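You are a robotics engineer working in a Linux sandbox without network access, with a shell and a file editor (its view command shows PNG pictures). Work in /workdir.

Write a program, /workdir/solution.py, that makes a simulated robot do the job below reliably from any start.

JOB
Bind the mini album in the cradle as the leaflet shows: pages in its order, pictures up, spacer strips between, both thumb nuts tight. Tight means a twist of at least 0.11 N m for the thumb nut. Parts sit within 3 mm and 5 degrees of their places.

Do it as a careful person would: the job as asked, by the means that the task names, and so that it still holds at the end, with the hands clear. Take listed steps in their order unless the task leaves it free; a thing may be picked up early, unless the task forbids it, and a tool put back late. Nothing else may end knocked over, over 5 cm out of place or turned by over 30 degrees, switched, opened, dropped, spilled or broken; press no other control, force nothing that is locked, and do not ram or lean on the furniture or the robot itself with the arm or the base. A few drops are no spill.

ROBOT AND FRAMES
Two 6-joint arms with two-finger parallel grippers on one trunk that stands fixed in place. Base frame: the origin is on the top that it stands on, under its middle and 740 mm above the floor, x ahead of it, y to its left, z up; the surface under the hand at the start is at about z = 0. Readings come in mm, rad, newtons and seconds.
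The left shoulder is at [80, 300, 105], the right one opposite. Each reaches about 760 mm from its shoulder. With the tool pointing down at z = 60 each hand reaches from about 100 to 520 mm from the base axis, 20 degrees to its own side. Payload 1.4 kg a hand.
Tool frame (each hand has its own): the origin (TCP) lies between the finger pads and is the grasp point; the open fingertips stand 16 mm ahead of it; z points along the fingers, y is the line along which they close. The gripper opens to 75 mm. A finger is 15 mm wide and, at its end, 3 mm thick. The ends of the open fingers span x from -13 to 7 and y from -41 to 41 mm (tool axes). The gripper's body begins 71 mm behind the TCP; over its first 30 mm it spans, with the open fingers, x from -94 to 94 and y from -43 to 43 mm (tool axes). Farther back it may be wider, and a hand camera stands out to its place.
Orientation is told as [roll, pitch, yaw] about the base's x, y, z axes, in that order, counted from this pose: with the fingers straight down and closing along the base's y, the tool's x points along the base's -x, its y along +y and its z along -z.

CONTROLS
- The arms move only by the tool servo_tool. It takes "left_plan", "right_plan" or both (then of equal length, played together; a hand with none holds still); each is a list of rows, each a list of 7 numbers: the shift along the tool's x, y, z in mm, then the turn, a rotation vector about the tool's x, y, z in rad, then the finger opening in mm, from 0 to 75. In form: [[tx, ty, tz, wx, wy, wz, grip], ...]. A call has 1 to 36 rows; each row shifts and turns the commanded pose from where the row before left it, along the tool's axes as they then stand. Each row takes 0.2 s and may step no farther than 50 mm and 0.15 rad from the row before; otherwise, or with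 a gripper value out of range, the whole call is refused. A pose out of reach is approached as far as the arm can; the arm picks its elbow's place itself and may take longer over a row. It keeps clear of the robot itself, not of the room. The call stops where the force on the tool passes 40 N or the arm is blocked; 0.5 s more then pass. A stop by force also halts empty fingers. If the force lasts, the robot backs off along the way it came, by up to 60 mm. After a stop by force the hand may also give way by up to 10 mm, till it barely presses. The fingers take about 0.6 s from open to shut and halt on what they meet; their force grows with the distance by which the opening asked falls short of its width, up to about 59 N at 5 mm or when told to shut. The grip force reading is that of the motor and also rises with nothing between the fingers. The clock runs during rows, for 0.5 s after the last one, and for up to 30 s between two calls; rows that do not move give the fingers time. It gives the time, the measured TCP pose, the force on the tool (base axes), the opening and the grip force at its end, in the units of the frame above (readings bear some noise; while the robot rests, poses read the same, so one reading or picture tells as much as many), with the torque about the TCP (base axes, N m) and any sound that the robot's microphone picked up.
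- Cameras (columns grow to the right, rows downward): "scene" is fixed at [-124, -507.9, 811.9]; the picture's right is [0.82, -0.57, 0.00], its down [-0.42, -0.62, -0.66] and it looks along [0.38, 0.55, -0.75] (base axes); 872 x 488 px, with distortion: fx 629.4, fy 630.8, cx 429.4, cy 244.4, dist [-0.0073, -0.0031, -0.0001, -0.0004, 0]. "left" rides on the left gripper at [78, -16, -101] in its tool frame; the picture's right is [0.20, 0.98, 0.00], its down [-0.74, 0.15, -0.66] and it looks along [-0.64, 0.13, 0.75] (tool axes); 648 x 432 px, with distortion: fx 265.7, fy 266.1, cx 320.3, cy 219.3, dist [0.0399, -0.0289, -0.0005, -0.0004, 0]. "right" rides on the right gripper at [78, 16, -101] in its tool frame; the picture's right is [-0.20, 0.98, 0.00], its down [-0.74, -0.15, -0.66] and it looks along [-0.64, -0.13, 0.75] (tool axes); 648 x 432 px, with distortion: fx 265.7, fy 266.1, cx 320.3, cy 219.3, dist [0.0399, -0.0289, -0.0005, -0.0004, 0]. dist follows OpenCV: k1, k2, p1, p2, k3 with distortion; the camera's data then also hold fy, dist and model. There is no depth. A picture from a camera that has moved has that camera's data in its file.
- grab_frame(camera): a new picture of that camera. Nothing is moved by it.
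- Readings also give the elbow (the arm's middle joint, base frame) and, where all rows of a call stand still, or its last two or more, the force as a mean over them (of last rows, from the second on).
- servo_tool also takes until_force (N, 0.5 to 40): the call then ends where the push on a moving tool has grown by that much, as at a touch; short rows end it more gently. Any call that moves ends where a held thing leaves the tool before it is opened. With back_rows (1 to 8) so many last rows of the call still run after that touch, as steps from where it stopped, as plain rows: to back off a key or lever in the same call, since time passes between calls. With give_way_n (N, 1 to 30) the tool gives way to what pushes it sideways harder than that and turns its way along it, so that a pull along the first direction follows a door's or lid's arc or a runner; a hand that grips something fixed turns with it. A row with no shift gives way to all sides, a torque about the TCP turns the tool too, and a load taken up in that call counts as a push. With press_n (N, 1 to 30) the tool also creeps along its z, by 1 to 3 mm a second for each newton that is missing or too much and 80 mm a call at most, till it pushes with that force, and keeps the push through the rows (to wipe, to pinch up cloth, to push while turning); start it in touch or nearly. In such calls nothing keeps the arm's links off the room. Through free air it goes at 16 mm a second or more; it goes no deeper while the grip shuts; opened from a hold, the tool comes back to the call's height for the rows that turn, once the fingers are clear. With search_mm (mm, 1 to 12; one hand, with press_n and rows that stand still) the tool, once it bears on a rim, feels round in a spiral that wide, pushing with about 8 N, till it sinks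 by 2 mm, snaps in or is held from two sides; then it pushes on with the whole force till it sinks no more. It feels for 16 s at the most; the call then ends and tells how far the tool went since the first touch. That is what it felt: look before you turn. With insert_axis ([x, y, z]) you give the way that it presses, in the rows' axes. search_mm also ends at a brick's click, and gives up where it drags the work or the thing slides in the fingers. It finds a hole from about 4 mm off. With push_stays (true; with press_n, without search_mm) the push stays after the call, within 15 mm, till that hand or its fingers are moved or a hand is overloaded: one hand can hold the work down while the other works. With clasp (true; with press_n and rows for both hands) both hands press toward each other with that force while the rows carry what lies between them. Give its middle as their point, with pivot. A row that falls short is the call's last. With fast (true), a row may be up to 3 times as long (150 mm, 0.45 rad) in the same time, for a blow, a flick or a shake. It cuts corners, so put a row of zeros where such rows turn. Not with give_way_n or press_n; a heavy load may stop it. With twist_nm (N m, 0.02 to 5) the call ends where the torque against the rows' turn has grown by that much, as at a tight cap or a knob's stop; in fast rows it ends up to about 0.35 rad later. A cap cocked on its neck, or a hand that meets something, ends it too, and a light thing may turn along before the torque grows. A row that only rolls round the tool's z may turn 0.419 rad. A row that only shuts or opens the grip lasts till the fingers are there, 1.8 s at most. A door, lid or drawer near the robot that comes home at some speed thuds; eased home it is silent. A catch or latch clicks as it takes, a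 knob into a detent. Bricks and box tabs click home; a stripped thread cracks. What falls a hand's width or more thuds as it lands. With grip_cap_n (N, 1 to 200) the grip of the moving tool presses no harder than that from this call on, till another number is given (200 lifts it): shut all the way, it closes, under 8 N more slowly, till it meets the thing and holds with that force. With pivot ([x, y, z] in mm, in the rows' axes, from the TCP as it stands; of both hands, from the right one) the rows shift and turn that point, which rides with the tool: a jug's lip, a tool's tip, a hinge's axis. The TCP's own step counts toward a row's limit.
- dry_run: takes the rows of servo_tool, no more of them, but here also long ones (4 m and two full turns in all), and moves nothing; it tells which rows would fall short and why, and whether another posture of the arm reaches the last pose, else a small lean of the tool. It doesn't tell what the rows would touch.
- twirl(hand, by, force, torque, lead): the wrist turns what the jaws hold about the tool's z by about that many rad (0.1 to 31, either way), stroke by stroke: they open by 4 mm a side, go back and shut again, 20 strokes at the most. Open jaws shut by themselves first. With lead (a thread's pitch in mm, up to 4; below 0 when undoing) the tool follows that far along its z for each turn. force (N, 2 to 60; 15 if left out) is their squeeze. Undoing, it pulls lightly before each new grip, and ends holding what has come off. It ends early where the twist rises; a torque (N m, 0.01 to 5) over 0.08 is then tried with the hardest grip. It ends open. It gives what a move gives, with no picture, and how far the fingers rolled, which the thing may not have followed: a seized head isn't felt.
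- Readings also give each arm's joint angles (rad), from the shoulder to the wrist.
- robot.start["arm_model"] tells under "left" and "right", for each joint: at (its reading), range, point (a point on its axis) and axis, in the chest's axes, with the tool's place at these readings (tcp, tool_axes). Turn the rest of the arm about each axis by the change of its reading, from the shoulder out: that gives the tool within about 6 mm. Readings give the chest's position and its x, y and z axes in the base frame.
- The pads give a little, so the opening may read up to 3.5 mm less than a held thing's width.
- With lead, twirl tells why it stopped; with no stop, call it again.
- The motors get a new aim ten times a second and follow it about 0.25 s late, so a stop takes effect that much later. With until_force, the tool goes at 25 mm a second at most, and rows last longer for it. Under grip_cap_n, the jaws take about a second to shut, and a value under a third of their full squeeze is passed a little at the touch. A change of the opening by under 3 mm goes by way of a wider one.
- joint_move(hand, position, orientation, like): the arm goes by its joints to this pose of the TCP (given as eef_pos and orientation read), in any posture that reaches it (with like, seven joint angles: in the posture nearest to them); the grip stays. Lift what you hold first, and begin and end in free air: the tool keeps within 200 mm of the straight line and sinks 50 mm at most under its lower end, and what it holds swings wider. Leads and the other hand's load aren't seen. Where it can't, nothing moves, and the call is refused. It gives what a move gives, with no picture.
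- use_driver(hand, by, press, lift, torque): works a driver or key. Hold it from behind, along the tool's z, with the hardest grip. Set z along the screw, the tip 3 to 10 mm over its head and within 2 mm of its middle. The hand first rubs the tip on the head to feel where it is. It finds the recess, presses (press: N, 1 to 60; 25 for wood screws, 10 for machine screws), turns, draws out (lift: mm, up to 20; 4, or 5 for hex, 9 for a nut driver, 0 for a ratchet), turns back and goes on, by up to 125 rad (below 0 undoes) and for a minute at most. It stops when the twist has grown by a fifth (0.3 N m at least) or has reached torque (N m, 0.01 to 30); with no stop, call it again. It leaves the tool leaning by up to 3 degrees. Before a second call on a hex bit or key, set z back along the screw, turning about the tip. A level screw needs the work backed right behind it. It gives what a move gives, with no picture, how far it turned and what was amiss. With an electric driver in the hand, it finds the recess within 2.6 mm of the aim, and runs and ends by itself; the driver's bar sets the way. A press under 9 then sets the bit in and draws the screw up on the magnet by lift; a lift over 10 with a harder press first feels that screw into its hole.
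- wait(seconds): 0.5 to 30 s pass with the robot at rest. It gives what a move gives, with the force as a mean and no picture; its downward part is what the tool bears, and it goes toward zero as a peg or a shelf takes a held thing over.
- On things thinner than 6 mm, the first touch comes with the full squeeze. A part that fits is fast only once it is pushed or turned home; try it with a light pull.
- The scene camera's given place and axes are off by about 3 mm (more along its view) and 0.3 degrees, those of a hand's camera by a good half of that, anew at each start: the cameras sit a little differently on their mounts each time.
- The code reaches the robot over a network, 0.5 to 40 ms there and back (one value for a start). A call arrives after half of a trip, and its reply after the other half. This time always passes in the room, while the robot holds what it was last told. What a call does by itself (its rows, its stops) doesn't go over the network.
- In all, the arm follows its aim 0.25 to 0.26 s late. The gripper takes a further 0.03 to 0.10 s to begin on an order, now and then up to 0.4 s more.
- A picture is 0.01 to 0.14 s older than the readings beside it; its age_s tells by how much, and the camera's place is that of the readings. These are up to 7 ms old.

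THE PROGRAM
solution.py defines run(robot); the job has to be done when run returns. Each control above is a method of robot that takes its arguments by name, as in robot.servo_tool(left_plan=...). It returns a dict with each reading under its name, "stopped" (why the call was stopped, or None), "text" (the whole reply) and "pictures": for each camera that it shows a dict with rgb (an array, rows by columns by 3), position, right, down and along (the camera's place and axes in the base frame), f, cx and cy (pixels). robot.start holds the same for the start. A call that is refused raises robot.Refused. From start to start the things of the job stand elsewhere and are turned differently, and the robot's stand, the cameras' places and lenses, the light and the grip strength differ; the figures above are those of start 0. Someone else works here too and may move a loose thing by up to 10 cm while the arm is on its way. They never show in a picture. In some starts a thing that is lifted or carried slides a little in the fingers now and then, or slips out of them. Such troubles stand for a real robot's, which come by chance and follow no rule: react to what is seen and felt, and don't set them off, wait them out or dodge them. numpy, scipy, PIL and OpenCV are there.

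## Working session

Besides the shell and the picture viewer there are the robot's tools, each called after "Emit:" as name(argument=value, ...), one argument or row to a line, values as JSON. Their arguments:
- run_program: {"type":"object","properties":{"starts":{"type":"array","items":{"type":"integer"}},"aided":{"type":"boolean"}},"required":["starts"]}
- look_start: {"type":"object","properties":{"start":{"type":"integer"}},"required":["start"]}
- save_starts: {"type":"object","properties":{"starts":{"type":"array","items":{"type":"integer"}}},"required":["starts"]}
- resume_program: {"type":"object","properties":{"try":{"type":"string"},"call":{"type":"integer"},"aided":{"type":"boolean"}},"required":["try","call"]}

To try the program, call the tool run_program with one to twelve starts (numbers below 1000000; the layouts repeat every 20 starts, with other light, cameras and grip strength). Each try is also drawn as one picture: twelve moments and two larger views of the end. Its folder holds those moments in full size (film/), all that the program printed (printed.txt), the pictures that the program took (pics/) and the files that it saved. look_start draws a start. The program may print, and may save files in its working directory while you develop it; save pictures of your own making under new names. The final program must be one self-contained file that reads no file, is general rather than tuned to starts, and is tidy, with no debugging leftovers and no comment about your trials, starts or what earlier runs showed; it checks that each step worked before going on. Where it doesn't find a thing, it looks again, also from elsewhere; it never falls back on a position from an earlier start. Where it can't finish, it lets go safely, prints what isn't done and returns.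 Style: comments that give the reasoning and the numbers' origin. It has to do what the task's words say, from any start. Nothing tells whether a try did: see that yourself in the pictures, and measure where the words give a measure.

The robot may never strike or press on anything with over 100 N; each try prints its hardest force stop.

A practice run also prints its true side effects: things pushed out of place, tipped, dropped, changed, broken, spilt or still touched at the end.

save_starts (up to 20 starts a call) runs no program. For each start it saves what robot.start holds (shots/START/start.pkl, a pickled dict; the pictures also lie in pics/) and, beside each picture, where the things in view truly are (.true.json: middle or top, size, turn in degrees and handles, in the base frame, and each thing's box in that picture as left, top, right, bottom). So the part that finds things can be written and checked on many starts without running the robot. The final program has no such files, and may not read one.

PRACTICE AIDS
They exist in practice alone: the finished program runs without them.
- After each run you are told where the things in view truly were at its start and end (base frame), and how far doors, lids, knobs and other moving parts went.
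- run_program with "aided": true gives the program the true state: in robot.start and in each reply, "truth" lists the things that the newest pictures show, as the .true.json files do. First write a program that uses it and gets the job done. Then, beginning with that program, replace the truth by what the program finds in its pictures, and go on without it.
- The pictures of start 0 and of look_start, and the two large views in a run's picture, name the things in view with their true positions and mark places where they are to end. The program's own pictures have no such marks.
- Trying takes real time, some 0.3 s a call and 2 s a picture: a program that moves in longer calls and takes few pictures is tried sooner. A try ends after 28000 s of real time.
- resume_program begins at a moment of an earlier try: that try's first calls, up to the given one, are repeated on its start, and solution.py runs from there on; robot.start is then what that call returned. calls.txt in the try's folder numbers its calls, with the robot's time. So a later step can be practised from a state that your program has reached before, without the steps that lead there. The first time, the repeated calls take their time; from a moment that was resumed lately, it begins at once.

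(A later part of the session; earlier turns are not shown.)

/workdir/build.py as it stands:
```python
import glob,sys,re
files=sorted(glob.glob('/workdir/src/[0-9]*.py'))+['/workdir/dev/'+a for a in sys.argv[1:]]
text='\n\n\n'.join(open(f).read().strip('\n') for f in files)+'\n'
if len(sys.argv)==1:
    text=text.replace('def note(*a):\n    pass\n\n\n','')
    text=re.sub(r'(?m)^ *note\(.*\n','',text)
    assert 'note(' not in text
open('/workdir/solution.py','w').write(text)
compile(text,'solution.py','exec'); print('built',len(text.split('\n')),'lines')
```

```bash
cd /workdir; cat src/60_things.py src/65_leaflet.py
```

```text
# ---------------------------------------------------------------------------
# The things of the job. Sizes are measured in pictures located by the grid.
# ---------------------------------------------------------------------------
# A thing's frame lies in the middle of its underside: x along its length, y toward its holes, z up.

RAIL_TOP = 20.0      # the drying rests stand 12 mm high on the mat
POST_X, POST_Y = 35.0, 19.0
POST_TOP = 44.0      # above the post cover's underside

# Colours as log(red / green), log(blue / green) and log brightness, each relative to the mat's,
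# which takes out the light and the camera's cast; then the spread of the hue and of the brightness.
COLOURS = {"red": (1.17, -0.24, -0.3, 0.25, 0.8), "yellow": (0.27, -1.25, 0.05, 0.25, 0.8),
           "green": (-0.59, -0.44, -0.55, 0.2, 0.8), "blue": (-0.5, 0.33, -0.1, 0.2, 0.8),
           "brown": (0.35, -0.49, 0.1, 0.08, 0.8), "wood": (0.22, -0.34, 0.25, 0.07, 0.8),
           "dark": (0.1, 0.02, -1.0, 0.08, 0.45), "pale": (0.02, -0.15, 0.5, 0.16, 0.35),
           "teal": (-0.17, -0.01, -0.35, 0.08, 0.6), "brass": (0.32, -1.1, -0.2, 0.28, 1.0)}


def likeness(colours, white, name):
    """From 0 to 1: how much like the named colour these are, where a grey thing has the colour white."""
    red, blue, bright, hue_spread, bright_spread = COLOURS[name]
    logs = np.log((colours.clip(0) + 5) / (white + 5))
    hue = np.hypot(logs[..., 0] - logs[..., 1] - red, logs[..., 2] - logs[..., 1] - blue) / hue_spread
    return np.exp(-0.5 * (hue ** 4 + ((logs.mean(-1) - bright) / bright_spread) ** 4))


def post_edges(x, above, eye):
    """A post's outline above some height; its last 7 mm taper to a tip of 2 mm radius."""
    rows = [circle(x, POST_Y, POST_TOP, 2.0, count=12),
            cone_sides((x, POST_Y), (POST_TOP - 7, 2.95), (POST_TOP - 1, 2.15), eye)]
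    if above < POST_TOP - 10:
        rows.append(cone_sides((x, POST_Y), (above + 1, 2.95), (POST_TOP - 7, 2.95), eye))
    return np.vstack(rows)


class Thing:
    name = "thing"
    period = 2 * np.pi                 # the turn after which it looks the same
    supports = (RAIL_TOP, MAT_TOP)     # heights at which it may lie
    holes = ((-POST_X, POST_Y, 0), (POST_X, POST_Y, 0))
    rim = POST_TOP                     # the height in the album at which it may catch on its way down
    least_count = 50                   # so many samples of its edges must be in view
    least_share = 0.62                 # with the right pose over 75 % of them meet an edge, by chance about half
    least_held_share = 0.62            # the same between the fingers
    slip = (1.5, 0.4, 3, 0.015, 0.08, 0.01)  # leeway in the fingers: it may slide and pivot between them
    tumble = (8, 8, 12, 0.35, 0.2, 0.15)     # leeway from where its colours lie, after a fall
    half, thick, height = (0.0, 0.0), 0.0, 0.0
    faces = ()                         # seen from above: colour, x from, x to, y from, y to
    bulges = ()                        # boxes (low corner, high corner) that may hide its own edges

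    def __init__(self):
        self.pose = None
        self.misses = 0  # attempts at it that went wrong
        self.seat = shift(y=POST_Y - self.holes[0][1])  # its place in the album's frame, but for the height

    @property
    def face_height(self):
        return self.thick

    @property
    def leads(self):
        """The points of its underside that must get past the rim."""
        return self.holes

    @property
    def width(self):
        return 2 * self.half[1]

    def outline(self, eye):
        raise NotImplementedError

    def edges(self, eye):
        rows = self.outline(eye)
        return rows[~hidden(rows[:, :3], eye, [(np.eye(4), *box) for box in self.bulges])]

    def board(self):
        return rectangle(-self.half[0], self.half[0], -self.half[1], self.half[1], self.thick)

    def hole_rims(self):
        return np.vstack([circle(x, y, self.thick, 3.45, count=16) for x, y, _ in self.holes])

    def pattern(self, x, y):
        """For each of its colours, weights of these points: positive where it belongs, negative up to 6 mm round it."""
        near = (np.abs(x) < self.half[0] + 6) & (np.abs(y) < self.half[1] + 6)
        wanted = {face[0]: np.zeros(x.shape, bool) for face in self.faces if face[0]}
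        for colour, x0, x1, y0, y1 in self.faces:
            for name in wanted:
                wanted[name][(x > x0) & (x < x1) & (y > y0) & (y < y1)] = name == colour
        return {name: np.float32((inside / inside.sum() - (near & ~inside) / (near & ~inside).sum()) / len(wanted))
                for name, inside in wanted.items()}

    def is_shown_by(self, result):
        return result.share > self.least_share and result.count >= self.least_count

    def covers(self, pose):
        return self.pose is not None and np.all(np.abs((inverse(self.pose) @ pose)[:2, 3]) < self.half)

    def boxes(self, pose):
        """What it hides of other things, with a margin for the blur of its own edges."""
        half = np.array(self.half) + 0.8
        return [(pose, (*-half, 0), (*half, self.thick)), *((pose, *box) for box in self.bulges)]


class Page(Thing):
    half, thick, height = (55.0, 29.0), 2.4, 6.0
    bulges = (((-46.8, -24.8, 2.4), (46.8, 3.8, 5.9)),)  # the picture stands proud of the page

    def __init__(self, colour):
        super().__init__()
        self.colour, self.name = colour, f"{colour} page"
        self.faces = ((colour, -55, 55, -29, 29), (None, -47, 47, -25, 4))

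    def outline(self, eye):
        return np.vstack([self.board(), self.hole_rims(), rectangle(-47, 47, -25, 4, self.height, -1)])


class Strip(Thing):
    name, period = "spacer strip", np.pi
    holes = ((-POST_X, 0, 0), (POST_X, 0, 0))
    half, thick, height = (55.0, 10.0), 4.0, 4.0
    faces = (("brown", -55, 55, -10, 10),)
    least_count = 35

    def outline(self, eye):
        """Of a side seen at a grazing angle, the upper and the lower edge lie too close to be told apart."""
        board = self.board()
        slant = ((eye - board[:, :3]) * board[:, 6:9]).sum(1) / eye[2]
        return np.vstack([board[(slant < 0) | (slant > 0.4)], self.hole_rims()])


class PostCover(Thing):
    name = "post cover"
    half, thick, height = (57.0, 30.0), 3.0, POST_TOP
    rim, leads = 6.0, ((-57, 0, 0), (57, 0, 0))  # its ends go between the cradle's walls
    faces = (("dark", -57, 57, -30, 30), ("pale", -47, 47, -25, 4))
    bulges = (((-46.8, -24.8, 3.0), (46.8, 3.8, 6.5)),)

    def outline(self, eye):
        return np.vstack([self.board(), rectangle(-47, 47, -25, 4, 6.6, -1),
                          *(post_edges(x, self.thick, eye) for x in (-POST_X, POST_X))])


class PatternedCover(Thing):
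    name = "patterned cover"
    half, thick, height = (57.0, 30.0), 3.0, 3.0
    faces = (("dark", -57, 57, 8, 30), ("pale", -57, 57, -30, 8))

    def outline(self, eye):
        """Its sides are as dark as its spine, so along the spine's near sides it is the lower edge that shows."""
        board = self.board()
        board[facing(board, eye) & (board[:, 1] > 8), 2] = 0.4
        return np.vstack([board, self.hole_rims(), segment((-55, 8.1, 3), (55, 8.1, 3), (0, 1, 0), -1)])


class Nut(Thing):
    """A knurled head, 20 mm across and 8 mm high, on a narrow collar."""

    name, period, supports = "thumb nut", 0.0, (MAT_TOP,)
    holes = ((0, 0, 0),)
    half, thick, height = (10.0, 10.0), 12.0, 12.0
    # Its thread takes hold at the first touch of the post's tip. Lifted from there it would lift the
    # album, so that it counts as being on with a wide margin.
    rim = POST_TOP + 3
    # It mirrors the dark gripper, so that much of its outline fades against the dark spine.
    least_count, least_share, least_held_share = 20, 0.5, 0.25
    slip = (0.02, 0.3, 3, 0.002, 0.002, 0.002)  # it is too small to show its distance, and slides only downward
    tumble = (5, 5, 12, 0.002, 0.002, 0.002)
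    faces = (("brass", -9, 9, -9, 9),)
    views = ()  # the newest pictures of it on its post, since it was last turned

    def outline(self, eye):
        """Its silhouette and hole. The near top edge is left out: its bevel glints now light, now dark."""
        top, foot = circle(0, 0, 11.7, 9.9, count=48), circle(0, 0, 3.7, 9.75, count=48)
        return np.vstack([top[~facing(top, eye)], foot[facing(foot, eye)], circle(0, 0, 12, 3.05, count=8),
                          cone_sides((0, 0), (4, 9.85), (11.5, 9.85), eye)])


class Cradle(Thing):
    name, period, supports = "cradle", np.pi, (MAT_TOP,)
    half, thick, height = (74.5, 50.8), 10.0, 30.0
    face_height = 22.0
    ledge = 24.0  # the post cover rests this high, between two wooden blocks with walls round it
    faces = (("teal", -75, 75, -50, 50), ("wood", -66, -40, -38, 38), ("wood", 40, 66, -38, 38))
    bulges = tuple((np.minimum(*corners) + 0.2, np.maximum(*corners) - 0.2)
                   for low, high in (((40, -38, 10), (65.5, 38, ledge)), ((57.7, -38, 10), (65.5, 38, 29)),
                                     ((40, 32, 10), (65.5, 38, 29)), ((40, -38, 10), (65.5, -32, 29)))
                   for corners in (np.array([low, high]), np.array([low, high]) * (-1, 1, 1)))

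    def outline(self, eye):
        """The edges of base and walls; their bevels make the walls look half a millimetre lower."""
        rows = [rectangle(-self.half[0], self.half[0], -self.half[1], self.half[1], 10, weight=0.1)]
        for end in (-1, 1):
            rows += [segment((65.6 * end, -36, 29.4), (65.6 * end, 36, 29.4), (end, 0, 0)),
                     segment((57.6 * end, -30, 29.4), (57.6 * end, 30, 29.4), (-end, 0, 0)),
                     segment((39.8 * end, -30, self.ledge), (39.8 * end, 30, self.ledge), (-end, 0, 0))]
            for side in (-1, 1):
                rows += [segment((41 * end, 38 * side, 29.6), (65 * end, 38 * side, 29.6), (0, side, 0)),
                         segment((41 * end, 32 * side, 29.6), (57 * end, 32 * side, 29.6), (0, -side, 0))]
        return np.vstack(rows)


class Album:
    """The post cover with what is stacked on it so far, in the post cover's frame."""

    def __init__(self):
        self.pose = None
        self.parts = []
        self.nuts = []  # those that are tight

    @property
    def thick(self):
        return sum(part.thick for part in self.parts)

    @property
    def free_posts(self):
        return [x for x in (-POST_X, POST_X) if all(nut.seat[0, 3] != x for nut in self.nuts)]

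    def place_of(self, part, height):
        return self.pose @ raised(part.seat, height)

    def spears(self, part):
        """Whether a post stands in one of the part's holes."""
        x, y, z = carry(inverse(self.pose) @ part.pose, part.holes).T
        return bool(self.parts) and np.any((np.hypot(np.abs(x) - POST_X, y - POST_Y) < 4) & (z < POST_TOP))

    def misfit(self, part, height):
        """How far the part's leads lie beside their places at the most, and how high each is above that height."""
        place = self.place_of(part, height)
        if part.period == np.pi and part.pose[:3, 0] @ place[:3, 0] < 0:  # either way round will do
            place = place @ level(0, 0, 0, np.pi)
        errors = carry(part.pose, part.leads) - carry(place, part.leads)
        return np.linalg.norm(errors[:, :2], axis=1).max(), errors[:, 2]

    def marks(self, eye):
        """The outlines of the posts, or of the nuts on them."""
        rows = [post_edges(x, self.thick, eye) for x in self.free_posts]
        for nut in self.nuts:
            place = np.r_[nut.seat[:2, 3], self.thick]
            rows.append(nut.edges(eye - place) + np.r_[place, np.zeros(8)])
        return np.vstack(rows)


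def colour_maps(names, views, plane, half_x, half_y, cell):
    """For each colour, a map of it on the plane from all views; steep looks count most."""
    sums, total = dict.fromkeys(names, 0.0), 1e-6
    for view in views:
        colours, seen, points = view.plan(plane, half_x, half_y, cell)
        weight = seen * (unit(view.eye - points) @ plane[:3, 2]).clip(0) ** 8
        total = total + weight
        for name in names:
            sums[name] = sums[name] + weight * likeness(colours, view.mat_colour, name)
    return {name: (sums[name] / total).astype(np.float32) for name in names}, points


def colour_matches(thing, views, plane):
    """Scores and poses on the plane, best first, at which the colours lie as on the thing's face."""
    cell = 2.0
    steps = int(np.hypot(*thing.half) / cell + 6)
    x, y = np.mgrid[-steps:steps + 1, -steps:steps + 1] * cell
    maps, points = colour_maps(thing.pattern(x, y), views, plane, *(MAT_HALF + 40), cell)
    yaws = np.arange(0, max(thing.period, 0.01), np.radians(4))
    scores = np.zeros((len(yaws), *points.shape[:2]), np.float32)
    for score, yaw in zip(scores, yaws):
        pattern = thing.pattern(np.cos(yaw) * x + np.sin(yaw) * y, np.cos(yaw) * y - np.sin(yaw) * x)
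        for name, weights in pattern.items():
            score += cv2.filter2D(maps[name], -1, weights, borderType=cv2.BORDER_CONSTANT)
    best = scores.max(0)
    peaks = np.argwhere((best == ndimage.maximum_filter(best, 13)) & (best > 0.25))
    return [(best[i, j], level(*points[i, j], yaw_of(plane) + yaws[scores[:, i, j].argmax()]))
            for i, j in sorted(peaks, key=lambda p: -best[p[0], p[1]])[:8]]


def colour_fit(thing, views, guess):
    """The pose of the thing's face, at any height and tilt, that suits the colours best (a cross-entropy search)."""
    x, y = np.meshgrid(*(np.linspace(-half - 5.5, half + 5.5, int(half / 3) + 12) for half in thing.half))
    face, pattern = np.c_[x.ravel(), y.ravel(), np.zeros(x.size)], thing.pattern(x.ravel(), y.ravel())
    maps = [(view, np.float32(likeness(view.soft, view.mat_colour, name) * view.free), weights)
            for view in views for name, weights in pattern.items()]
    mean, spread, random = np.zeros(6), np.array(thing.tumble), np.random.default_rng(0)
    for _ in range(16):
        trials = mean + spread * random.standard_normal((160, 6))
        points = np.array([carry(guess @ frame(turn(trial[3:]), trial[:3]), face) for trial in trials])
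        scores = sum(cv2.remap(likes, np.float32(view.pixels(points)), None, cv2.INTER_LINEAR) @ weights
                     for view, likes, weights in maps)
        best = trials[np.argsort(-scores)[:16]]
        mean, spread = best.mean(0), (spread + best.std(0)) / 2
    return guess @ frame(turn(mean[3:]), mean[:3])


# Leeways, along and about a thing's own axes.
LYING = (4, 4, 0.2, 0.003, 0.003, 0.06)         # it lies flat at a known height
ON_POSTS = (1, 1, 3, 0.05, 0.05, 0.02)          # it may have caught anywhere on the posts
ON_SEAT = (1.5, 1.5, 0.2, 0.03, 0.003, 0.02)    # it is down, but may sag by 2 degrees about its holes' line
UNMOVED = (0.6, 0.3, 0.8, 0.005, 0.015, 0.005)  # it has kept its place in the fingers


def fit_around(thing, views, guess, leeway, boxes=(), enough=0.75):
    """Like fit(), but if too few samples meet an edge, try again from all round the guess.

    A fit finds its way from some 2 mm off, so only the directions with more leeway need new starts.
    """
    best = fit(thing.edges, views, guess, leeway, boxes)
    if best.share < enough:
        levers = (1, 1, 1, thing.half[1], thing.half[0], 0)
        for start in product(*((-1.25 * free, 0, 1.25 * free) if free * lever > 2 else (0,)
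                               for free, lever in zip(leeway, levers))):
            if any(start):
                result = fit(thing.edges, views, guess @ frame(turn(start[3:]), start[:3]), leeway, boxes)
                if result.share > best.share + 0.02 and result.count >= thing.least_count:
                    best = result
    return best


def nearest_views(views, pose, count=3):
    return sorted(views, key=lambda view: np.linalg.norm(view.eye - pose[:3, 3]))[:count]


def fit_freely(thing, views, guess):
    """Like fit(), for a thing that may lie aslant at any height; that takes pictures from several sides."""
    return fit(thing.edges, views, guess, np.array(thing.tumble) / 3, reaches=(8, 6, 4, 3, 2, 2))


def search(thing, views, mat, support, taken=(), margin=0.0):
    """The poses, best first, where colours and edges fit the thing lying at that height, clear of those taken.

    margin: by how much the fit must be better than just passable, as it is for a thing in plain view.
    """
    found = []
    for score, pose in colour_matches(thing, views, raised(mat, support + thing.face_height - MAT_TOP)):
        if not any(other.covers(pose) for other in taken):
            near = nearest_views(views, pose)
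            result = fit_around(thing, near, raised(pose, -thing.face_height), LYING)
            if thing.is_shown_by(result) and result.share > thing.least_share + margin:
                aslant = fit_freely(thing, near, result.pose)
                note('search', thing.name, result.share, aslant.share, difference(result.pose, aslant.pose))
                found.append((score + result.share, (aslant if aslant.share > result.share + 0.12 else result).pose))
    return [pose for _, pose in sorted(found, key=lambda pair: -pair[0])]


def search_fallen(thing, views, mat, others):
    """The best pose of a thing that may have fallen onto anything, apart from the others of its kind."""
    def is_new(pose):
        return all(np.linalg.norm((pose - other.pose)[:2, 3]) > 6 for other in others if other.pose is not None)

    found = []
    for height in (15, 35, 60):  # about on the rests, on the cradle, on the album
        matches = [face for _, face in colour_matches(thing, views, raised(mat, height)) if is_new(face)]
        for face in matches[:3]:
            near = nearest_views(views, face, 5)
            result = fit_freely(thing, near, colour_fit(thing, near, face) @ shift(z=-thing.face_height))
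            # Steeper than 50 degrees, the gripper's body would meet the table before the fingers met the thing.
            if thing.is_shown_by(result) and is_new(result.pose) and tilt_of(result.pose) < 0.9:
                found.append(result)
    return max(found, key=lambda result: result.share).pose if found else None
# ---------------------------------------------------------------------------
# The leaflet
# ---------------------------------------------------------------------------

PAGE_COLOURS = ("red", "yellow", "green", "blue")
# The steps stand five to a row, 78 mm apart, in rows 82 mm apart. Steps 4, 6, 8 and 10 add a page.
PAGE_STEPS = [(-82 * ((step - 1) // 5), -78 * ((step - 1) % 5)) for step in (4, 6, 8, 10)]


def page_order(views, mat):
    """The pages' colours in the order of the leaflet's steps, or None if they are not plain.

    A step draws its new part in full colour over the faded earlier ones: a page shows as a bar
    of about 40 x 5 mm that sinks a little to the right, with blank paper above it.
    """
    # The sheet stands some 25 mm behind the mat and leans back by 25 degrees; x runs up it, y to the left.
    sheet = mat @ frame(turn((0, np.radians(-65), 0)), (MAT_HALF[0] + 25, 0, -MAT_TOP)) @ shift(170)
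    up, left = np.mgrid[-14:15, -20:21]
    bar, above = (np.abs(up - 0.15 * left - height) < 2.5 for height in (0, 9))
    strength = {name: np.zeros((301, 601)) for name in PAGE_COLOURS}
    for view in views:
        colours, seen, _ = view.plan(sheet, 150, 300, 1.0)
        # The light's tint changes across the sheet, so colours count against the mean of about one step.
        colours = colours.clip(0) * seen[..., None]
        total, weight = (cv2.GaussianBlur(np.float32(layer), (0, 0), 30) for layer in (colours, seen))
        logs = np.log(colours / (total / (weight[..., None] + 1e-3) + 1) + 0.15)
        hue = np.stack([logs[..., 0] - logs[..., 1], logs[..., 2] - logs[..., 1]], -1)
        blank = cv2.filter2D(np.exp(logs.mean(-1)).clip(0, 0.9) / 0.9, -1, above / above.sum()) ** 3
        for name in PAGE_COLOURS:
            way = unit(np.array(COLOURS[name][:2]))
            pure = (hue @ way - 1.5 * np.abs(hue @ (way[1], -way[0]))).clip(0, 0.6) * seen
            bars = ndimage.maximum_filter(cv2.filter2D(pure, -1, bar / bar.sum()) * blank, 15)
            strength[name] = np.maximum(strength[name], bars)
    # An order's score is the geometric mean of its four bars, wherever the sheet's steps are laid on the pictures.
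    # The right one scores about 0.2, twice as much as one with two pages swapped.
    offsets = np.array(PAGE_STEPS) - PAGE_STEPS[2]
    shifted = {(name, k): (ndimage.shift(strength[name], -offset, order=0) + 0.01) ** 0.25
               for name in PAGE_COLOURS for k, offset in enumerate(offsets)}
    (second, _), (best, order) = sorted((np.prod([shifted[name, k] for k, name in enumerate(order)], 0).max(), order)
                                        for order in permutations(PAGE_COLOURS))[-2:]
    return order if best > max(0.1, 1.25 * second) else None
```

```bash
cd /workdir; sed -n 1,330p src/70_job.py
```

```text
# ---------------------------------------------------------------------------
# The job
# ---------------------------------------------------------------------------

CLEAR = 95.0    # fingertips travel this high: the posts reach up to z = 76, a nut on a post's tip to 86
SQUEEZE = 30.0  # N, for carrying
DEPTH = 9.5     # the fingertips reach this far below a part on a rest, so that it may slide some way
SEATED = 3.5    # mm: a picture gives a part's height to 2 mm, and one that has caught is 5 mm high or more
STROKE = 1.8    # rad that the hand turns to either side of straight ahead; the last joint ends at 2.06
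TWIST = 0.29    # N m as read: twice the 0.11 asked for, plus the wrist's friction; the thread bears over 0.6
ATTEMPTS = 5


class Trouble(Exception):
    """A step did not work."""


def note(*a):
    pass


Plan = namedtuple("Plan", "cost arm grasp pose seat")


class Job:
    def __init__(self, robot):
        self.robot = robot
        self.left, self.right = self.arms = [Arm(robot, name) for name in ("left", "right")]
        self.working = None  # the arm that is out of its parking place
        self.mat = None
        self.cradle, self.post_cover, self.top_cover = Cradle(), PostCover(), PatternedCover()
        self.pages = {colour: Page(colour) for colour in PAGE_COLOURS}
        self.strips, self.nuts = [Strip() for _ in range(5)], [Nut() for _ in range(2)]
        self.parts = [self.post_cover, self.top_cover, *self.pages.values(), *self.strips, *self.nuts]
        self.album = Album()

    @property
    def missing(self):
        """The parts that are not yet in their places."""
        return [part for part in self.parts if part not in self.album.parts + self.album.nuts]

    # -- getting about --

    def rise(self, arm):
        arm.go(raised(arm.pose, max(CLEAR + FINGERTIP - arm.pose[2, 3], 3)), pace=15)

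    def park(self):
        """The arms refuse to bring their tools closer together than some 200 mm."""
        if self.working:
            self.travel(self.working, upright(230, self.working.side * 370, 190, 0))
            self.working = None

    def engage(self, arm):
        """Have the other arm make way."""
        if self.working is not arm:
            self.park()
        self.working = arm

    def way_to(self, arm, goal):
        """Up, across and down."""
        here, height = arm.pose, CLEAR + FINGERTIP
        if np.linalg.norm((goal - here)[:2, 3]) < 12 and np.linalg.norm(difference(here, goal)[3:]) < 0.3:
            return [goal]
        return [raised(pose, height - pose[2, 3]) for pose in (here, goal) if pose[2, 3] < height - 3] + [goal]

    def travel(self, arm, goal):
        self.engage(arm)
        for _ in range(4):  # a row at the edge of the reach may fall short, which ends the call
            if arm.go(*self.way_to(arm, goal), pace=25 if arm.load else 35):
                return
            if arm.reading["stopped"]:
                break
        raise Trouble(f"the {arm.name} arm did not get through")

    # -- finding things --

    def see_mat(self, pictures):
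        scene, hands = View(pictures["scene"]), [View(pictures[arm.name]) for arm in self.arms]
        for arm, view in zip(self.arms, hands):
            arm.mask_in(scene)
            view.free = arm.free_pixels(view)
        return find_mat(scene, hands)

    def find_mat(self):
        mat = self.see_mat(self.robot.start["pictures"])
        if mat is None:
            for arm in self.arms:  # from higher up and farther out they see more of it, and hide less
                arm.go(upright(330, arm.side * 420, 230, 0))
            mat = self.see_mat({name: self.robot.grab_frame(camera=name)["pictures"][name]
                                for name in ("scene", "left", "right")})
        if mat is None:
            raise Trouble("the mat is not to be seen")
        # A slanting look from afar may misplace the mat by 30 mm; a hand's own place is known to about 3 mm.
        for arm in self.arms:
            arm.mat = mat
            view = arm.look()
            if view.sure:
                mat = shift(*(arm.read_pose() - arm.pose)[:2, 3]) @ settle_mat(mat, view)
                break
        self.mat = mat
        for arm in self.arms:
            arm.mat, arm.sightings = mat, []
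            arm.look()

    def survey(self, lanes):
        """Pictures from lines along the mat, so many mm beyond its middle, each camera looking inward."""
        views = []
        for arm in (self.right, self.left):
            for lane, distance in product(lanes, (325, 195, 80)):
                self.travel(arm, self.mat @ upright(lane, arm.side * distance, 125, -arm.side * np.pi / 2))
                views.append(arm.look())
        return [view for view in views if view.sure]

    def find_cradle(self, views):
        """Someone may have moved it. Once parts lie in it, the uppermost tells where it may be."""
        cradle, album = self.cradle, self.album
        if cradle.pose is None:
            cradle.pose = next(iter(search(cradle, views, self.mat, MAT_TOP)), None)
            return cradle.pose is not None

        def cradle_share(change):
            pose = change @ cradle.pose
            return fit(cradle.edges, nearest_views(views, pose), pose, LYING).share

        top = album.parts[-1] if album.parts else cradle
        was = album.place_of(top, album.thick - top.thick) if album.parts else cradle.pose
        result = fit_around(top, nearest_views(views, was), was, LYING, enough=top.least_share)
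        note('cradle', result.share, result.count, difference(was, result.pose))
        # It may also be where it was, hidden by something that has fallen onto it.
        poses = [result.pose] if top.is_shown_by(result) else [was, *search(top, views, self.mat, was[2, 3])]
        change = max((level(*pose[:2, 3], 0, wrap(yaw_of(pose) - yaw_of(was), top.period)) @ shift(*-was[:2, 3])
                      for pose in poses), key=cradle_share)
        for thing in [cradle, album, *self.parts]:  # the loose parts among them are sought anew
            if thing.pose is not None:
                thing.pose = change @ thing.pose
        return True

    def left_on_album(self, part, views):
        """The pose of a part that was last seen over the cradle, if it is still there."""
        if part.pose is None or not self.cradle.covers(part.pose):
            return None
        result = fit_around(part, nearest_views(views, part.pose), part.pose, ON_POSTS)
        note('left on album', part.name, result.share, result.count, difference(part.pose, result.pose))
        # Lower than its seat, the edges are those of a part that is stacked already.
        on_top = result.pose[2, 3] > MAT_TOP + Cradle.ledge + self.album.thick - 2
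        return result.pose if part.is_shown_by(result) and on_top else None

    def find_parts(self, parts, views):
        """Give each of these parts, in their order, the best pose that nothing else has taken."""
        for part in parts:
            part.pose = self.left_on_album(part, views)
        for part in parts:
            for support in part.supports:
                if part.pose is None:
                    alike = [other for other in parts if other.name == part.name and other.pose is None]
                    for other, pose in zip(alike, search(part, views, self.mat, support, [self.cradle, *parts], 0.1)):
                        other.pose = pose

    def look_round(self, wanted):
        """Find the cradle and the loose parts anew; look from elsewhere too while a wanted one is not found.

        Of like parts, the wanted one is found last. So one that has fallen is cleared away first.
        """
        loose = [part for part in self.missing if all(part is not arm.load for arm in self.arms)]
        loose.sort(key=lambda part: part in wanted)
        views, lost = [], [self.cradle]
        for lanes in ((0,), (-95, 85)):
            views += self.survey(lanes)
            if views and self.find_cradle(views):
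                self.find_parts(loose, views)
                lost = [part for part in wanted if part.pose is None]
                note('found', [(part.name, None if part.pose is None else part.pose[:3, 3].round().tolist()) for part in loose])
                if not lost:
                    return
        for part in lost:
            if part is not self.cradle:
                alike = [other for other in self.parts if other.name == part.name and other not in self.album.parts]
                part.pose = search_fallen(part, views, self.mat, alike)
            if part.pose is None:
                raise Trouble(f"the {part.name} is not to be found")
            note('fallen', part.name, part.pose[:3, 3], np.degrees(tilt_of(part.pose)))

    def read_leaflet(self):
        arm, views = self.left, []
        for places in (((100, -40, 220), (100, 130, 220)), ((70, 45, 260), (110, -110, 200), (110, 220, 200))):
            arm.grip = 0.0  # shut fingers hide less of it
            for place in places:
                self.travel(arm, self.mat @ frame(turn((0, -0.7, 0)), place) @ FINGERS_DOWN)
                views.append(arm.look())
            arm.grip = WIDE_OPEN
            order = page_order(views, self.mat)
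            if order:
                return [self.pages[colour] for colour in order]
        raise Trouble("the leaflet cannot be read")

    # -- planning --

    def grasp_of(self, part, pose, yaw, lean):
        """The tool's pose in a part's frame: across its width, leaning about the line along which it closes."""
        along, middle = 0.0, part.thick / 2
        if isinstance(part, Nut):
            depth = -1.5  # the fingertips stay beside its collar, just off what it stands on
        elif abs(pose[2, 3] - RAIL_TOP) < 1 and tilt_of(pose) < 0.02:
            depth = min(DEPTH, POST_TOP - 4.5 - self.album.thick)  # off the stack until it is 4 mm down the posts
        else:
            depth = 2.0   # they bear lightly on whatever it lies on
            if isinstance(part, Strip) and part.misses > 1:  # it fits into gaps beside the cradle where no finger does
                along = -35 * np.sign((inverse(pose) @ self.cradle.pose)[0, 3])
        return upright(along, 0, middle, yaw) @ frame(turn((0, lean, 0))) @ shift(z=middle + depth - FINGERTIP)

    def over_seat(self, arm, seat, in_hand, height):
        """The strain and the tool's pose that holds a part over its seat, this high above the album's underside.

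        At the end of its reach the tool cannot point straight down. A board may then roll a
        little about the line of its holes, which still lets it slide down the posts.
        """
        options = []
        for roll in (0, 0.05, -0.05, 0.1, -0.1):
            rolled = frame(turn((roll, 0, 0)), (0, POST_Y, height)) @ shift(y=-POST_Y)
            goal = self.album.pose @ rolled @ seat @ inverse(in_hand)
            options.append((arm.strain(goal) + 0.4 * abs(roll), goal))
            if options[-1][0] < 0.02:
                break
        return min(options, key=lambda option: option[0])

    def holding(self, arm, height):
        """The tool's pose that holds its load over the load's seat."""
        return self.over_seat(arm, arm.load.seat, arm.in_hand, height)[1]

    def choices(self, arm, part):
        """The ways to handle a part: the tool's yaw on it, which of its like poses counts, and its seat."""
        if not isinstance(part, Nut):
            return [(yaw, part.pose @ level(0, 0, 0, half), part.seat)
                    for yaw in (0, np.pi) for half in np.arange(0, 6, part.period)]
        ahead = arm.bearing(self.album.pose) - yaw_of(self.album.pose)
        aside = (0, 1.1, -1.1)[part.misses % 3]  # something beside the nut may have been in a finger's way
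        pose = level(*part.pose[:3, 3], arm.bearing(part.pose) + aside)
        return [(0, pose, level(x, POST_Y, 0, ahead + 0.5 * STROKE)) for x in self.album.free_posts]

    def plans(self, part):
        """The arms and grasps that suit both taking and placing, the easiest first."""
        options = []
        for lean in (0, 0.12, -0.12, 0.25, -0.25):
            for arm in self.arms:
                for yaw, pose, seat in self.choices(arm, part):
                    grasp = self.grasp_of(part, pose, yaw, lean)
                    taking = arm.strain(pose @ grasp)
                    if taking < AT_LIMIT + 0.3:
                        placing = self.over_seat(arm, seat, inverse(grasp), part.rim + 3)[0]
                        far = sum(arm.distance(place) for place in (pose, self.album.pose @ seat))
                        cost = taking + 3 * placing + 0.15 * abs(lean) + 2e-5 * far
                        options.append(Plan(cost, arm, grasp, pose, seat))
            options.sort(key=lambda option: -option.cost)
            while options and options[-1].cost < 0.035:  # good enough to spare the reckoning of more
                yield options.pop()
        yield from reversed(options)

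    def choose_album_pose(self):
        """The cradle takes the album either way round. The leaflet has the posts on the far side."""
        options = []
        for yaw in (0, np.pi):
            self.album.pose = pose = self.cradle.pose @ level(0, 0, Cradle.ledge, yaw)
            cost = max(next((plan.cost for plan in self.plans(part)), np.inf)
                       for part in (self.post_cover, self.top_cover, *self.pages.values()))
            options.append((cost - 0.2 * (inverse(self.mat) @ pose)[0, 1], pose))
            note('album option', np.degrees(yaw_of(pose)), cost)
        self.album.pose = min(options, key=lambda option: option[0])[1]

    # -- taking and letting go --

    def see_lying(self, arm, part):
        view = arm.look()
        result = fit_around(part, [view], part.pose, LYING)
        note('lying', part.name, view.sure, result.share, result.count, difference(part.pose, result.pose))
        if not part.is_shown_by(result):
            raise Trouble(f"the {part.name} is no longer where it was")
        part.pose = result.pose

    def see_held(self, arm):
        """Measure the load, and give the picture.

        Along the line of sight a picture tells little, so the load counts as unmoved in the
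        fingers unless a slide fits clearly better.
        """
        part = arm.load
        if not arm.spans(part):
            raise Trouble(f"the {part.name} has slipped out of the fingers")
        view, guess, enough = arm.look(), arm.pose @ arm.in_hand, arm.load_share - 0.04
        result = fit(part.edges, [view], guess, np.minimum(UNMOVED, part.slip), reaches=(3, 2, 2))
        for drop in (0, 7.5):  # a search reaches 6 mm down, the fingertips up to 13
            if result.share < enough:
                slid = fit_around(part, [view], raised(guess, -drop), part.slip, enough=enough)
                result = slid if slid.share > result.share + 0.08 else result
        note('held', part.name, view.sure, result.share, result.count, difference(arm.in_hand, inverse(arm.pose) @ result.pose), arm.opening, arm.read('contact_force'))
        if result.share < part.least_held_share or result.count < part.least_count:
            raise Trouble(f"the {part.name} is not in the fingers as it was")
        part.pose, arm.in_hand, arm.load_share = result.pose, inverse(arm.pose) @ result.pose, result.share
        return view

    def reach_for(self, arm, part, grasp):
        """Bring the open fingers down round the part."""
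        def goal(height):
            pose = part.pose @ raised(grasp, height)
            return frame(arm.nearest(pose)[:3, :3], pose[:3, 3])

        arm.grip = part.width + 13
        self.travel(arm, goal(part.height + 27))
        self.see_lying(arm, part)
        for attempt in range(5):
            # The rests' cross-bars, 4 mm high, lie 9 mm beside the parts: the fingers close in before they pass them.
            free = arm.go(goal(0 if attempt else 4), pace=8, until_force=2 * TOUCH)
            self.see_lying(arm, part)
            error = (goal(0) - arm.pose)[:3, 3]
            note('grasp error', error, arm.read('contact_force'))
            if arm.presses or not free:
                if carry(inverse(part.pose) @ arm.pose, (0, 0, FINGERTIP))[2] > part.thick / 2 + 2:
                    raise Trouble(f"the fingers met something beside the {part.name}")
                return
            if attempt and abs(error[2]) < 0.9 + 0.2 * attempt and np.linalg.norm(error[:2]) < 1.2 + 0.3 * attempt:
                return
            arm.grip = part.width + 8

    def take(self, arm, part, grasp):
        self.reach_for(arm, part, grasp)
        arm.set_grip(0, grip_cap_n=SQUEEZE)
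        note('shut', arm.opening, arm.read('finger_force'))
        if not arm.spans(part):
            raise Trouble(f"the fingers did not close on the {part.name}")
        # Shutting centres and squares the part between the fingers.
        x, _, z = (inverse(arm.pose) @ part.pose)[:3, 3]
```

```bash
cd /workdir; sed -n 331,640p src/70_job.py; cat src/80_run.py; cat dev/hooks.py dev/run0.py dev/twist1.py
```

```text
        arm.load, arm.in_hand, arm.load_share = part, frame(inverse(grasp)[:3, :3], (x, 0, z)), 1.0
        arm.taken_from = start = arm.pose
        if isinstance(part, Nut):  # while its height is still known, a picture shows where it sits along the pads
            part.pose = arm.pose @ arm.in_hand
            self.see_lying(arm, part)
            arm.in_hand = inverse(arm.pose) @ part.pose
        elif self.album.spears(part):  # hanging aslant on a post, it is wedged till it lies level
            start = level(*part.pose[:2, 3], carry(part.pose, part.holes)[:, 2].max(), yaw_of(part.pose))
            start = start @ inverse(arm.in_hand)
            arm.go(start, pace=3)
        arm.go(raised(start, 18), pace=6)
        self.see_held(arm)

    def fetch(self, part):
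        """The arm that holds the part, after taking it if need be."""
        for arm in self.arms:
            if arm.load is part:
                return arm
        if part.pose is None:
            raise Trouble(f"the {part.name} is not in sight")
        for plan in self.plans(part):
            self.engage(plan.arm)
            if not plan.arm.meets_itself(*self.way_to(plan.arm, raised(plan.pose @ plan.grasp, -4))):
                note('PLAN', part.name, plan.arm.name, plan.cost, plan.grasp[:3, 0])
                part.pose, part.seat = plan.pose, plan.seat
                self.take(plan.arm, part, plan.grasp)
                return plan.arm
        raise Trouble(f"the {part.name} is out of reach")

    def let_go(self, arm, width):
        """Open a little, for a picture stands 5 mm from a strip, and rise straight up."""
        arm.set_grip(width + 3.5)
        arm.load = None
        arm.go(raised(arm.pose, 16), pace=8)
        arm.grip = WIDE_OPEN
        self.rise(arm)

    # -- stacking --

    def see_cradle(self, view, boxes):
        result = fit_around(self.cradle, [view], self.cradle.pose, (4, 4, 0.05, 0.001, 0.001, 0.06), boxes)
        note('cradle', result.share, result.count, difference(self.cradle.pose, result.pose))
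        if not self.cradle.is_shown_by(result):
            raise Trouble("the cradle is no longer where it was")
        self.album.pose = result.pose @ inverse(self.cradle.pose) @ self.album.pose
        self.cradle.pose = result.pose

    def see_album(self, view, boxes):
        """The top part shows where the posts are to within its play on them, their own outlines show the rest."""
        album, top = self.album, self.album.parts[-1]
        middle, seat = np.mean(top.holes, axis=0), album.place_of(top, album.thick - top.thick)
        result = fit_about(middle, top.edges, [view], seat, ON_SEAT, boxes)
        if not top.is_shown_by(result):
            note('album', view.sure, result.share, result.count, difference(seat, result.pose))
            raise Trouble("the album is no longer where it was")
        rough = level(*carry(result.pose, middle)[:2], album.pose[2, 3], yaw_of(result.pose @ inverse(top.seat)))
        rough = rough @ shift(y=-POST_Y)
        marks = fit(album.marks, [view], rough, (0.5, 0.5, 0.05, 0.001, 0.001, 0.007), boxes, reaches=(3, 2, 2))
        note('album', view.sure, result.share, result.count, marks.share, marks.count, difference(album.pose, marks.pose), (marks.pose - rough)[:2, 3])
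        album.pose = marks.pose

    def line_up(self, arm):
        """Bring the load to 2.5 mm above its rim; from below that, straight up first.

        A joint that reverses first stands still for some 0.01 rad, which bends the path. So the
        joints arrive on their way down, and a smaller tilt than that is left as it is.
        """
        here, rim = arm.pose, arm.load.rim
        change = difference(here, self.holding(arm, rim + 2.5))
        if np.linalg.norm(change[3:5]) < 0.012:
            change[3:5] = 0
        goal = moved(here, change)
        lift = rim + 3 - self.album.misfit(arm.load, 0)[1].min()
        way = [raised(here, lift)] if lift > 2.4 else []
        arm.go(*way, raised(goal, 3), goal, pace=3)

    def thread(self, arm, end):
        """Get the load past its rim, but no lower than the height end() above the album's underside.

        A post's tip finds a hole from 1.4 mm off, and each move errs by about 0.5 mm.
        """
        part, rim, catches = arm.load, arm.load.rim, 0
        for step in range(25):
            self.see_held(arm)
            aside, heights = self.album.misfit(part, 0)
            note('guide', aside, heights, arm.presses)
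            if arm.presses and isinstance(part, Nut) and aside < 3:  # its thread has hold: it must not be lifted
                part.pose = raised(part.pose, min(end() - heights.mean(), 0))
            if self.is_threaded(part):
                return
            catches += arm.presses or heights.min() < rim - 1
            in_line = aside < 0.55 + 0.03 * step and heights.max() < rim + 5 and np.ptp(heights) < 2
            if not arm.presses and (in_line or heights.max() < rim - 1):
                arm.go(raised(arm.pose, max(end() - 1, rim - 5) - heights.mean()), pace=3, until_force=2.5 * TOUCH)
            elif catches < 5:
                self.line_up(arm)
            else:
                break
        raise Trouble(f"the {part.name} caught on its way down")

    def lower(self, arm, end):
        """Past its rim the load is held in line, and the posts hide its holes: now only the hand is watched."""
        part = arm.load
        for _ in range(6):
            height = self.album.misfit(part, 0)[1].mean()
            note('lower', *self.album.misfit(part, 0), arm.presses)
            if arm.presses or height < end() + 1:
                return
            arm.go(self.holding(arm, max(end() - 1, height - 12)), pace=3, until_force=2.5 * TOUCH)
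            arm.look()
            part.pose = arm.pose @ arm.in_hand

    def set_on(self, arm, end):
        """Bring the load to its seat, by way of a place beside it from which the seat can be seen."""
        part = arm.load
        above = self.holding(arm, part.rim + (18 if self.album.parts else 29))
        self.travel(arm, shift(*self.album.pose[:2, 1] * -(35 + part.width / 2)) @ above)
        view = self.see_held(arm)
        (self.see_album if self.album.parts else self.see_cradle)(view, part.boxes(part.pose))
        arm.go(self.holding(arm, part.rim + 18), self.holding(arm, part.rim + 8), pace=20)
        self.thread(arm, end)
        self.lower(arm, end)

    def is_threaded(self, part):
        """Whether the part lies over its seat, at whatever height."""
        if part.pose is None:
            return False
        aside, heights = self.album.misfit(part, 0)
        return aside < 4 and heights.max() < part.rim - 2

    def press_down(self, arm, part):
        """A board that has stuck on the posts slides on when the shut fingers push between them."""
        def over(height):
            return self.album.pose @ upright(0, POST_Y, height + FINGERTIP, yaw)

        yaw = arm.bearing(self.album.pose) - yaw_of(self.album.pose)
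        arm.grip = 0.0
        self.travel(arm, over(POST_TOP + 8))
        arm.go(over(self.album.thick + part.thick), pace=4, until_force=2 * TOUCH)
        self.let_go(arm, 0)

    def see_seated(self, arm, part):
        """Measure the part that was let go over its seat. It is down unless another height fits clearly better."""
        view, height = arm.look(), self.album.thick
        seat = self.album.place_of(part, height)
        down = fit_about(np.mean(part.holes, axis=0), part.edges, [view], seat, ON_SEAT)
        caught = max((fit_around(part, [view], guess, ON_POSTS, enough=0.9) for guess in (seat, part.pose)),
                     key=lambda result: result.share)
        result = caught if caught.share > down.share + 0.08 else down
        part.pose = result.pose
        note('seated', result.share, result.count, difference(seat, result.pose), *self.album.misfit(part, height))
        if not part.is_shown_by(result):
            raise Trouble(f"the {part.name} is not on its seat")
        return np.abs(self.album.misfit(part, height)[1]).max() < SEATED

    def stack(self, part):
        def end():
            """The fingertips come down on the stack before the part does; it slides the rest of the way."""
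            reach = -carry(inverse(arm.in_hand), (0, 0, FINGERTIP))[2]
            return self.album.thick + max(0, reach + 0.5) if self.album.parts else 0

        if self.is_threaded(part):  # it has slipped out of the fingers into place
            arm = min(self.arms, key=lambda arm: arm.distance(self.album.pose))
            self.travel(arm, upright(*self.album.pose[:2, 3], CLEAR + FINGERTIP, arm.bearing(self.album.pose)))
        else:
            arm = self.fetch(part)
            self.set_on(arm, end)
            self.let_go(arm, part.width)
        down = self.see_seated(arm, part)
        if not down and self.album.parts and self.is_threaded(part):
            self.press_down(arm, part)
            down = self.see_seated(arm, part)
        if not down:
            raise Trouble(f"the {part.name} has caught above its seat")
        self.album.parts.append(part)

    # -- the nuts --

    def at_nut(self, arm, nut, angle, height=0):
        """The tool's pose round a nut, turned by an angle from straight ahead, its tips at the head's foot."""
        return upright(*nut.pose[:2, 3], nut.pose[2, 3] + 3 + FINGERTIP + height, arm.bearing(nut.pose) + angle)

    def see_nut(self, arm, nut):
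        """One picture leaves the nut's distance open; the newest one from another side settles that."""
        view = arm.look()
        nut.views = [other for other in nut.views if np.linalg.norm(other.eye - view.eye) > 80][-1:] + [view]
        leeway = (2.1, 2.1, 2.1 if len(nut.views) > 1 else 0.4, 0.002, 0.002, 0.002)
        result = fit_around(nut, nut.views, level(*nut.pose[:3, 3], 0), leeway, enough=nut.least_share + 0.1)
        note('nut', view.sure, len(nut.views), result.share, result.count, (inverse(self.album.pose) @ result.pose)[:3, 3], (inverse(self.album.pose) @ arm.pose)[:3, 3])
        nut.pose = result.pose
        if not (nut.is_shown_by(result) and self.is_threaded(nut)):
            raise Trouble("the thumb nut is not on its post")

    def grip_nut(self, arm, nut):
        """Close round the nut at the start of a stroke."""
        for attempt in range(4):
            self.see_nut(arm, nut)
            goal = self.at_nut(arm, nut, STROKE)
            if np.linalg.norm((goal - arm.pose)[:3, 3]) < 1.0 + 0.2 * attempt:
                break
            arm.go(goal, pace=5, until_force=2.5 * TOUCH)
        arm.set_grip(0, grip_cap_n=60)  # the pads then slip on the knurl at 0.3 to 0.6 N m, which spares the thread
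        if not arm.spans(nut):
            raise Trouble("the fingers did not close on the thumb nut")

    def turn_nut(self, arm, nut, angle, pace):
        """Turn the held nut clockwise. Tells whether the twist stopped that."""
        start = frame(arm.pose[:3, :3], np.r_[nut.pose[:2, 3], arm.pose[2, 3]])
        arm.swivel(start, nut.pose[:3, 3], -angle, pace, twist_nm=TWIST)
        nut.views = ()  # it has sunk, and the album may have shifted in the cradle
        note('turned', arm.read('moment'), arm.read('contact_force'), float(yaw_of(inverse(start) @ arm.pose)))
        return "torque" in (arm.reading["stopped"] or "")

    def screw_down(self, nut):
        """With a pitch of 1 mm, the 6.4 mm from the post's tip to the cover take a dozen strokes."""
        arm = min(self.arms, key=lambda arm: 2e-5 * arm.distance(nut.pose) + max(
            arm.strain(self.at_nut(arm, nut, angle)) for angle in (-STROKE, 0, STROKE)))
        arm.grip, nut.views, stops = nut.width + 14, (), 0
        self.travel(arm, self.at_nut(arm, nut, 0, 20))
        self.see_nut(arm, nut)
        self.travel(arm, self.at_nut(arm, nut, STROKE, 20))
        for _ in range(22):
            self.grip_nut(arm, nut)
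            # A stop comes 0.25 s late. So after one, a short slow stroke checks that the nut holds the twist.
            stopped = self.turn_nut(arm, nut, *((0.5, 0.03) if stops else (2 * STROKE, 0.13)))
            stops = stops + 1 if stopped else 0
            if stops == 2:
                break
            arm.set_grip(nut.width + 14)
            self.see_nut(arm, nut)
            back = wrap(arm.bearing(nut.pose) - yaw_of(arm.pose @ FINGERS_DOWN)) + STROKE
            arm.swivel(self.at_nut(arm, nut, STROKE - back), nut.pose[:3, 3], back, 0.35, fast=True)
        self.let_go(arm, nut.width + 8)
        if stops < 2 or self.album.misfit(nut, self.album.thick)[1].max() > 2:
            raise Trouble("the thumb nut did not come down tight")
        self.see_nut(arm, nut)
        self.album.nuts.append(nut)

    def fasten(self, nut):
        if not self.is_threaded(nut):
            arm = self.fetch(nut)
            self.set_on(arm, lambda: POST_TOP - 2)  # there its thread meets the post's
            # Half a turn before letting go makes the thread bite.
            arm.swivel(arm.pose, nut.pose[:3, 3], -1.5 * STROKE, 0.13, twist_nm=TWIST)
            self.let_go(arm, nut.width + 4)
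        self.screw_down(nut)

    # -- the whole --

    def free_hand(self):
        """After a mishap: rise clear, and let go of whatever is not carried freely."""
        arm = self.working
        if arm and arm.load and not self.is_threaded(arm.load):
            self.rise(arm)
            if arm.spans(arm.load):
                return
        if arm:
            self.let_go(arm, arm.opening + 3 if arm.opening > 5 else 0)

    def put_back(self):
        for arm in self.arms:
            if arm.load:
                self.travel(arm, raised(arm.taken_from, 20))
                arm.go(raised(arm.taken_from, 1), pace=4, until_force=2 * TOUCH)
                self.let_go(arm, arm.load.width + 4)

    def persist(self, step, part):
        """Whatever goes wrong, things may no longer be where they were: look round, then go on from there."""
        for attempt in range(ATTEMPTS):
            try:
                if attempt in (2, 4):  # the hold itself may be at fault
                    self.put_back()
                if attempt:
                    self.look_round([part])
                return step(part)
            except Trouble as trouble:
                print(f"Trouble: {trouble}.")
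                note('TROUBLE', trouble)
                part.misses += 1
                self.free_hand()
        raise Trouble(f"{ATTEMPTS} attempts at the {part.name} have failed")

    def bind(self):
        self.find_mat()
        self.look_round(self.parts)
        pages = self.read_leaflet()
        note([page.name for page in pages])
        self.choose_album_pose()
        self.persist(self.stack, self.post_cover)
        for strip, board in zip(self.strips, [*pages, self.top_cover]):
            self.persist(self.stack, strip)
            self.persist(self.stack, board)
        for nut in self.nuts:
            self.persist(self.fasten, nut)
        self.persist(self.fasten, self.album.nuts.pop(0))  # tightening the second may have eased the first

    def clear_hands(self):
        self.free_hand()
        self.put_back()
        self.park()
def run(robot):
    job = Job(robot)
    for step in (job.bind, job.clear_hands):
        try:
            step()
        except (Trouble, robot.Refused, ValueError) as trouble:  # a fit without a solution raises the last
            print(f"Stopped: {trouble}.")
    if job.missing:
        print("Not done: " + ", ".join(part.name for part in job.missing) + ".")
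    else:
        print("The album is bound and both nuts are tight.")
import pickle, time, sys, traceback, io, os
np.set_printoptions(precision=2, suppress=True, linewidth=200)
LOG = []
class Counting:
    def __init__(self, robot, n=0):
        self.robot, self.n, self.start, self.Refused, self.truth = robot, n, robot.start, robot.Refused, None
        self.clock = 0
    def __getattr__(self, name):
        f = getattr(self.robot, name)
        def call(**k):
            self.n += 1
            r = f(**k)
            if 'truth' in r: self.truth = r['truth']
            if 'clock' in r: self.clock = r['clock']
            if r.get('stopped'): note('STOP', name, r['stopped'])
            m = [l for l in r.get('text', '').split('\n') if 'sound' in l.lower() or 'heard' in l.lower()]
            if m or name == 'twirl': note('TEXT', name, m if name != 'twirl' else r['text'][:400])
            return r
        return call
ROBOT = None
_look = Arm.look
def _logged_look(self, *a, **k):
    view = _look(self, *a, **k)
    f = sys._getframe(1)
    view.index = len(LOG)
    LOG.append(dict(h=self.name, rgb=cv2.imencode('.png', view.rgb.astype(np.uint8))[1], lens=(view.focal, view.centre, view.dist), pose=view.pose, told=view.told,
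                    free=np.packbits(view.free), sure=view.sure, mat_colour=view.mat_colour, mount=self.mount, opening=self.opening, tool=self.pose, mat=self.mat,
                    where=f.f_code.co_name + '<' + f.f_back.f_code.co_name, clock=self.reading['clock'], truth=ROBOT.truth, call=ROBOT.n,
                    in_hand=self.in_hand, load=self.load and self.load.name, joints=self.joints))
    return view
Arm.look = _logged_look
def save_log():
    for k in range(0, len(LOG), 70): pickle.dump(LOG[k:k + 70], open('views%02d.pkl' % (k // 70), 'wb'))
NOTES = open('notes.txt', 'w')
def note(*a):
    def f(x):
        if isinstance(x, np.ndarray) and x.shape == (6,) and a[0] not in ('guide',): x = x * [1, 1, 1, 57.3, 57.3, 57.3]
        return '%.2f' % x if isinstance(x, float) else ' '.join(str(x).split())
    print('#%d c%d %.0fs' % (len(LOG) - 1, ROBOT.n, ROBOT.clock), *map(f, a), file=NOTES, flush=True)
class _P(pickle.Pickler):
    def persistent_id(self, obj):
        if isinstance(obj, type) and globals().get(obj.__name__) is obj and obj.__module__ == __name__: return obj.__name__
        if isinstance(obj, Counting): return '@robot'
class _U(pickle.Unpickler):
    def persistent_load(self, pid):
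        return ROBOT if pid == '@robot' else None if pid == '@none' else globals()[pid]
def save_state(job, tag=''):
    readings = [a.reading for a in job.arms]
    for a in job.arms: a.reading = {k: v for k, v in a.reading.items() if k != 'pictures'}; a.finger_views = a.finger_views if len(a.finger_views) < 5 else [None] * 5
    _P(open('state_%d.pkl' % ROBOT.n, 'wb')).dump(job)
    note('STATE', ROBOT.n, tag)
def load_state(run, call):
    return _U(open(f'/workdir/runs/{run}/state_{call}.pkl', 'rb')).load()
def true_of(thing):
    t = ROBOT.truth or []
    t = t['things'] if isinstance(t, dict) else t
    key = thing.name if 'cover' in thing.name else thing.name.split()[-1]
    t = [x for x in t if x['name'].endswith(key)]
    if not t or thing.pose is None: return None
    x = min(t, key=lambda x: np.linalg.norm(np.array(x['centre']) - thing.pose[:3, 3] - (0, 0, thing.height / 2)))
    return x['centre'], x['yaw'], x['tilt'], x['foot_top_z']
_persist = Job.persist
def _logged_persist(self, step, part):
    save_state(self, part.name)
    _persist(self, step, part)
    note('TRUE', true_of(part), part.pose[:3, 3])
Job.persist = _logged_persist
_see_nut = Job.see_nut
def _logged_nut(self, arm, nut):
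    _see_nut(self, arm, nut)
    if ROBOT.truth: note('true', true_of(nut))
Job.see_nut = _logged_nut
_run = run
_init = Job.__init__
def _keep(self, robot):
    global JOB
    _init(self, robot); JOB = self
Job.__init__ = _keep
def run(robot):
    global ROBOT
    ROBOT = Counting(robot)
    try:
        _run(ROBOT)
    except Exception:
        print(traceback.format_exc()[-600:])
    save_state(JOB, 'end')
    save_log()
# after the job: at what moment does each nut turn on?
_bind = Job.bind
def _bind_and_measure(job):
    _bind(job)
    note('DONE')
    for nut in job.nuts:
        arm = job.working
        arm.grip, nut.views = nut.width + 14, ()
        job.travel(arm, job.at_nut(arm, nut, 0, 20)); job.see_nut(arm, nut)
        job.travel(arm, job.at_nut(arm, nut, STROKE, 20))
        job.grip_nut(arm, nut)
        arm.set_grip(0, grip_cap_n=200)
        start = frame(arm.pose[:3, :3], np.r_[nut.pose[:2, 3], arm.pose[2, 3]]); out = []; y0 = true_of(nut)[1]
        for k in range(7):
            arm.swivel(level(*nut.pose[:3, 3], -0.05 * k) @ shift(*-nut.pose[:3, 3]) @ start, nut.pose[:3, 3], -0.05, 0.06)
            r = ROBOT.wait(seconds=1.0); m = r[arm.name + '_moment'][2]
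            ROBOT.grab_frame(camera=arm.name)
            out.append('%.2f/%d' % (m, wrap(y0 - true_of(nut)[1], 360)))
        print('twist/turn', *out)
        job.let_go(arm, nut.width + 8)
Job.bind = _bind_and_measure
```

```bash
cd /workdir; python build.py hooks.py run0.py twist1.py
```

```text
built 1997 lines
```

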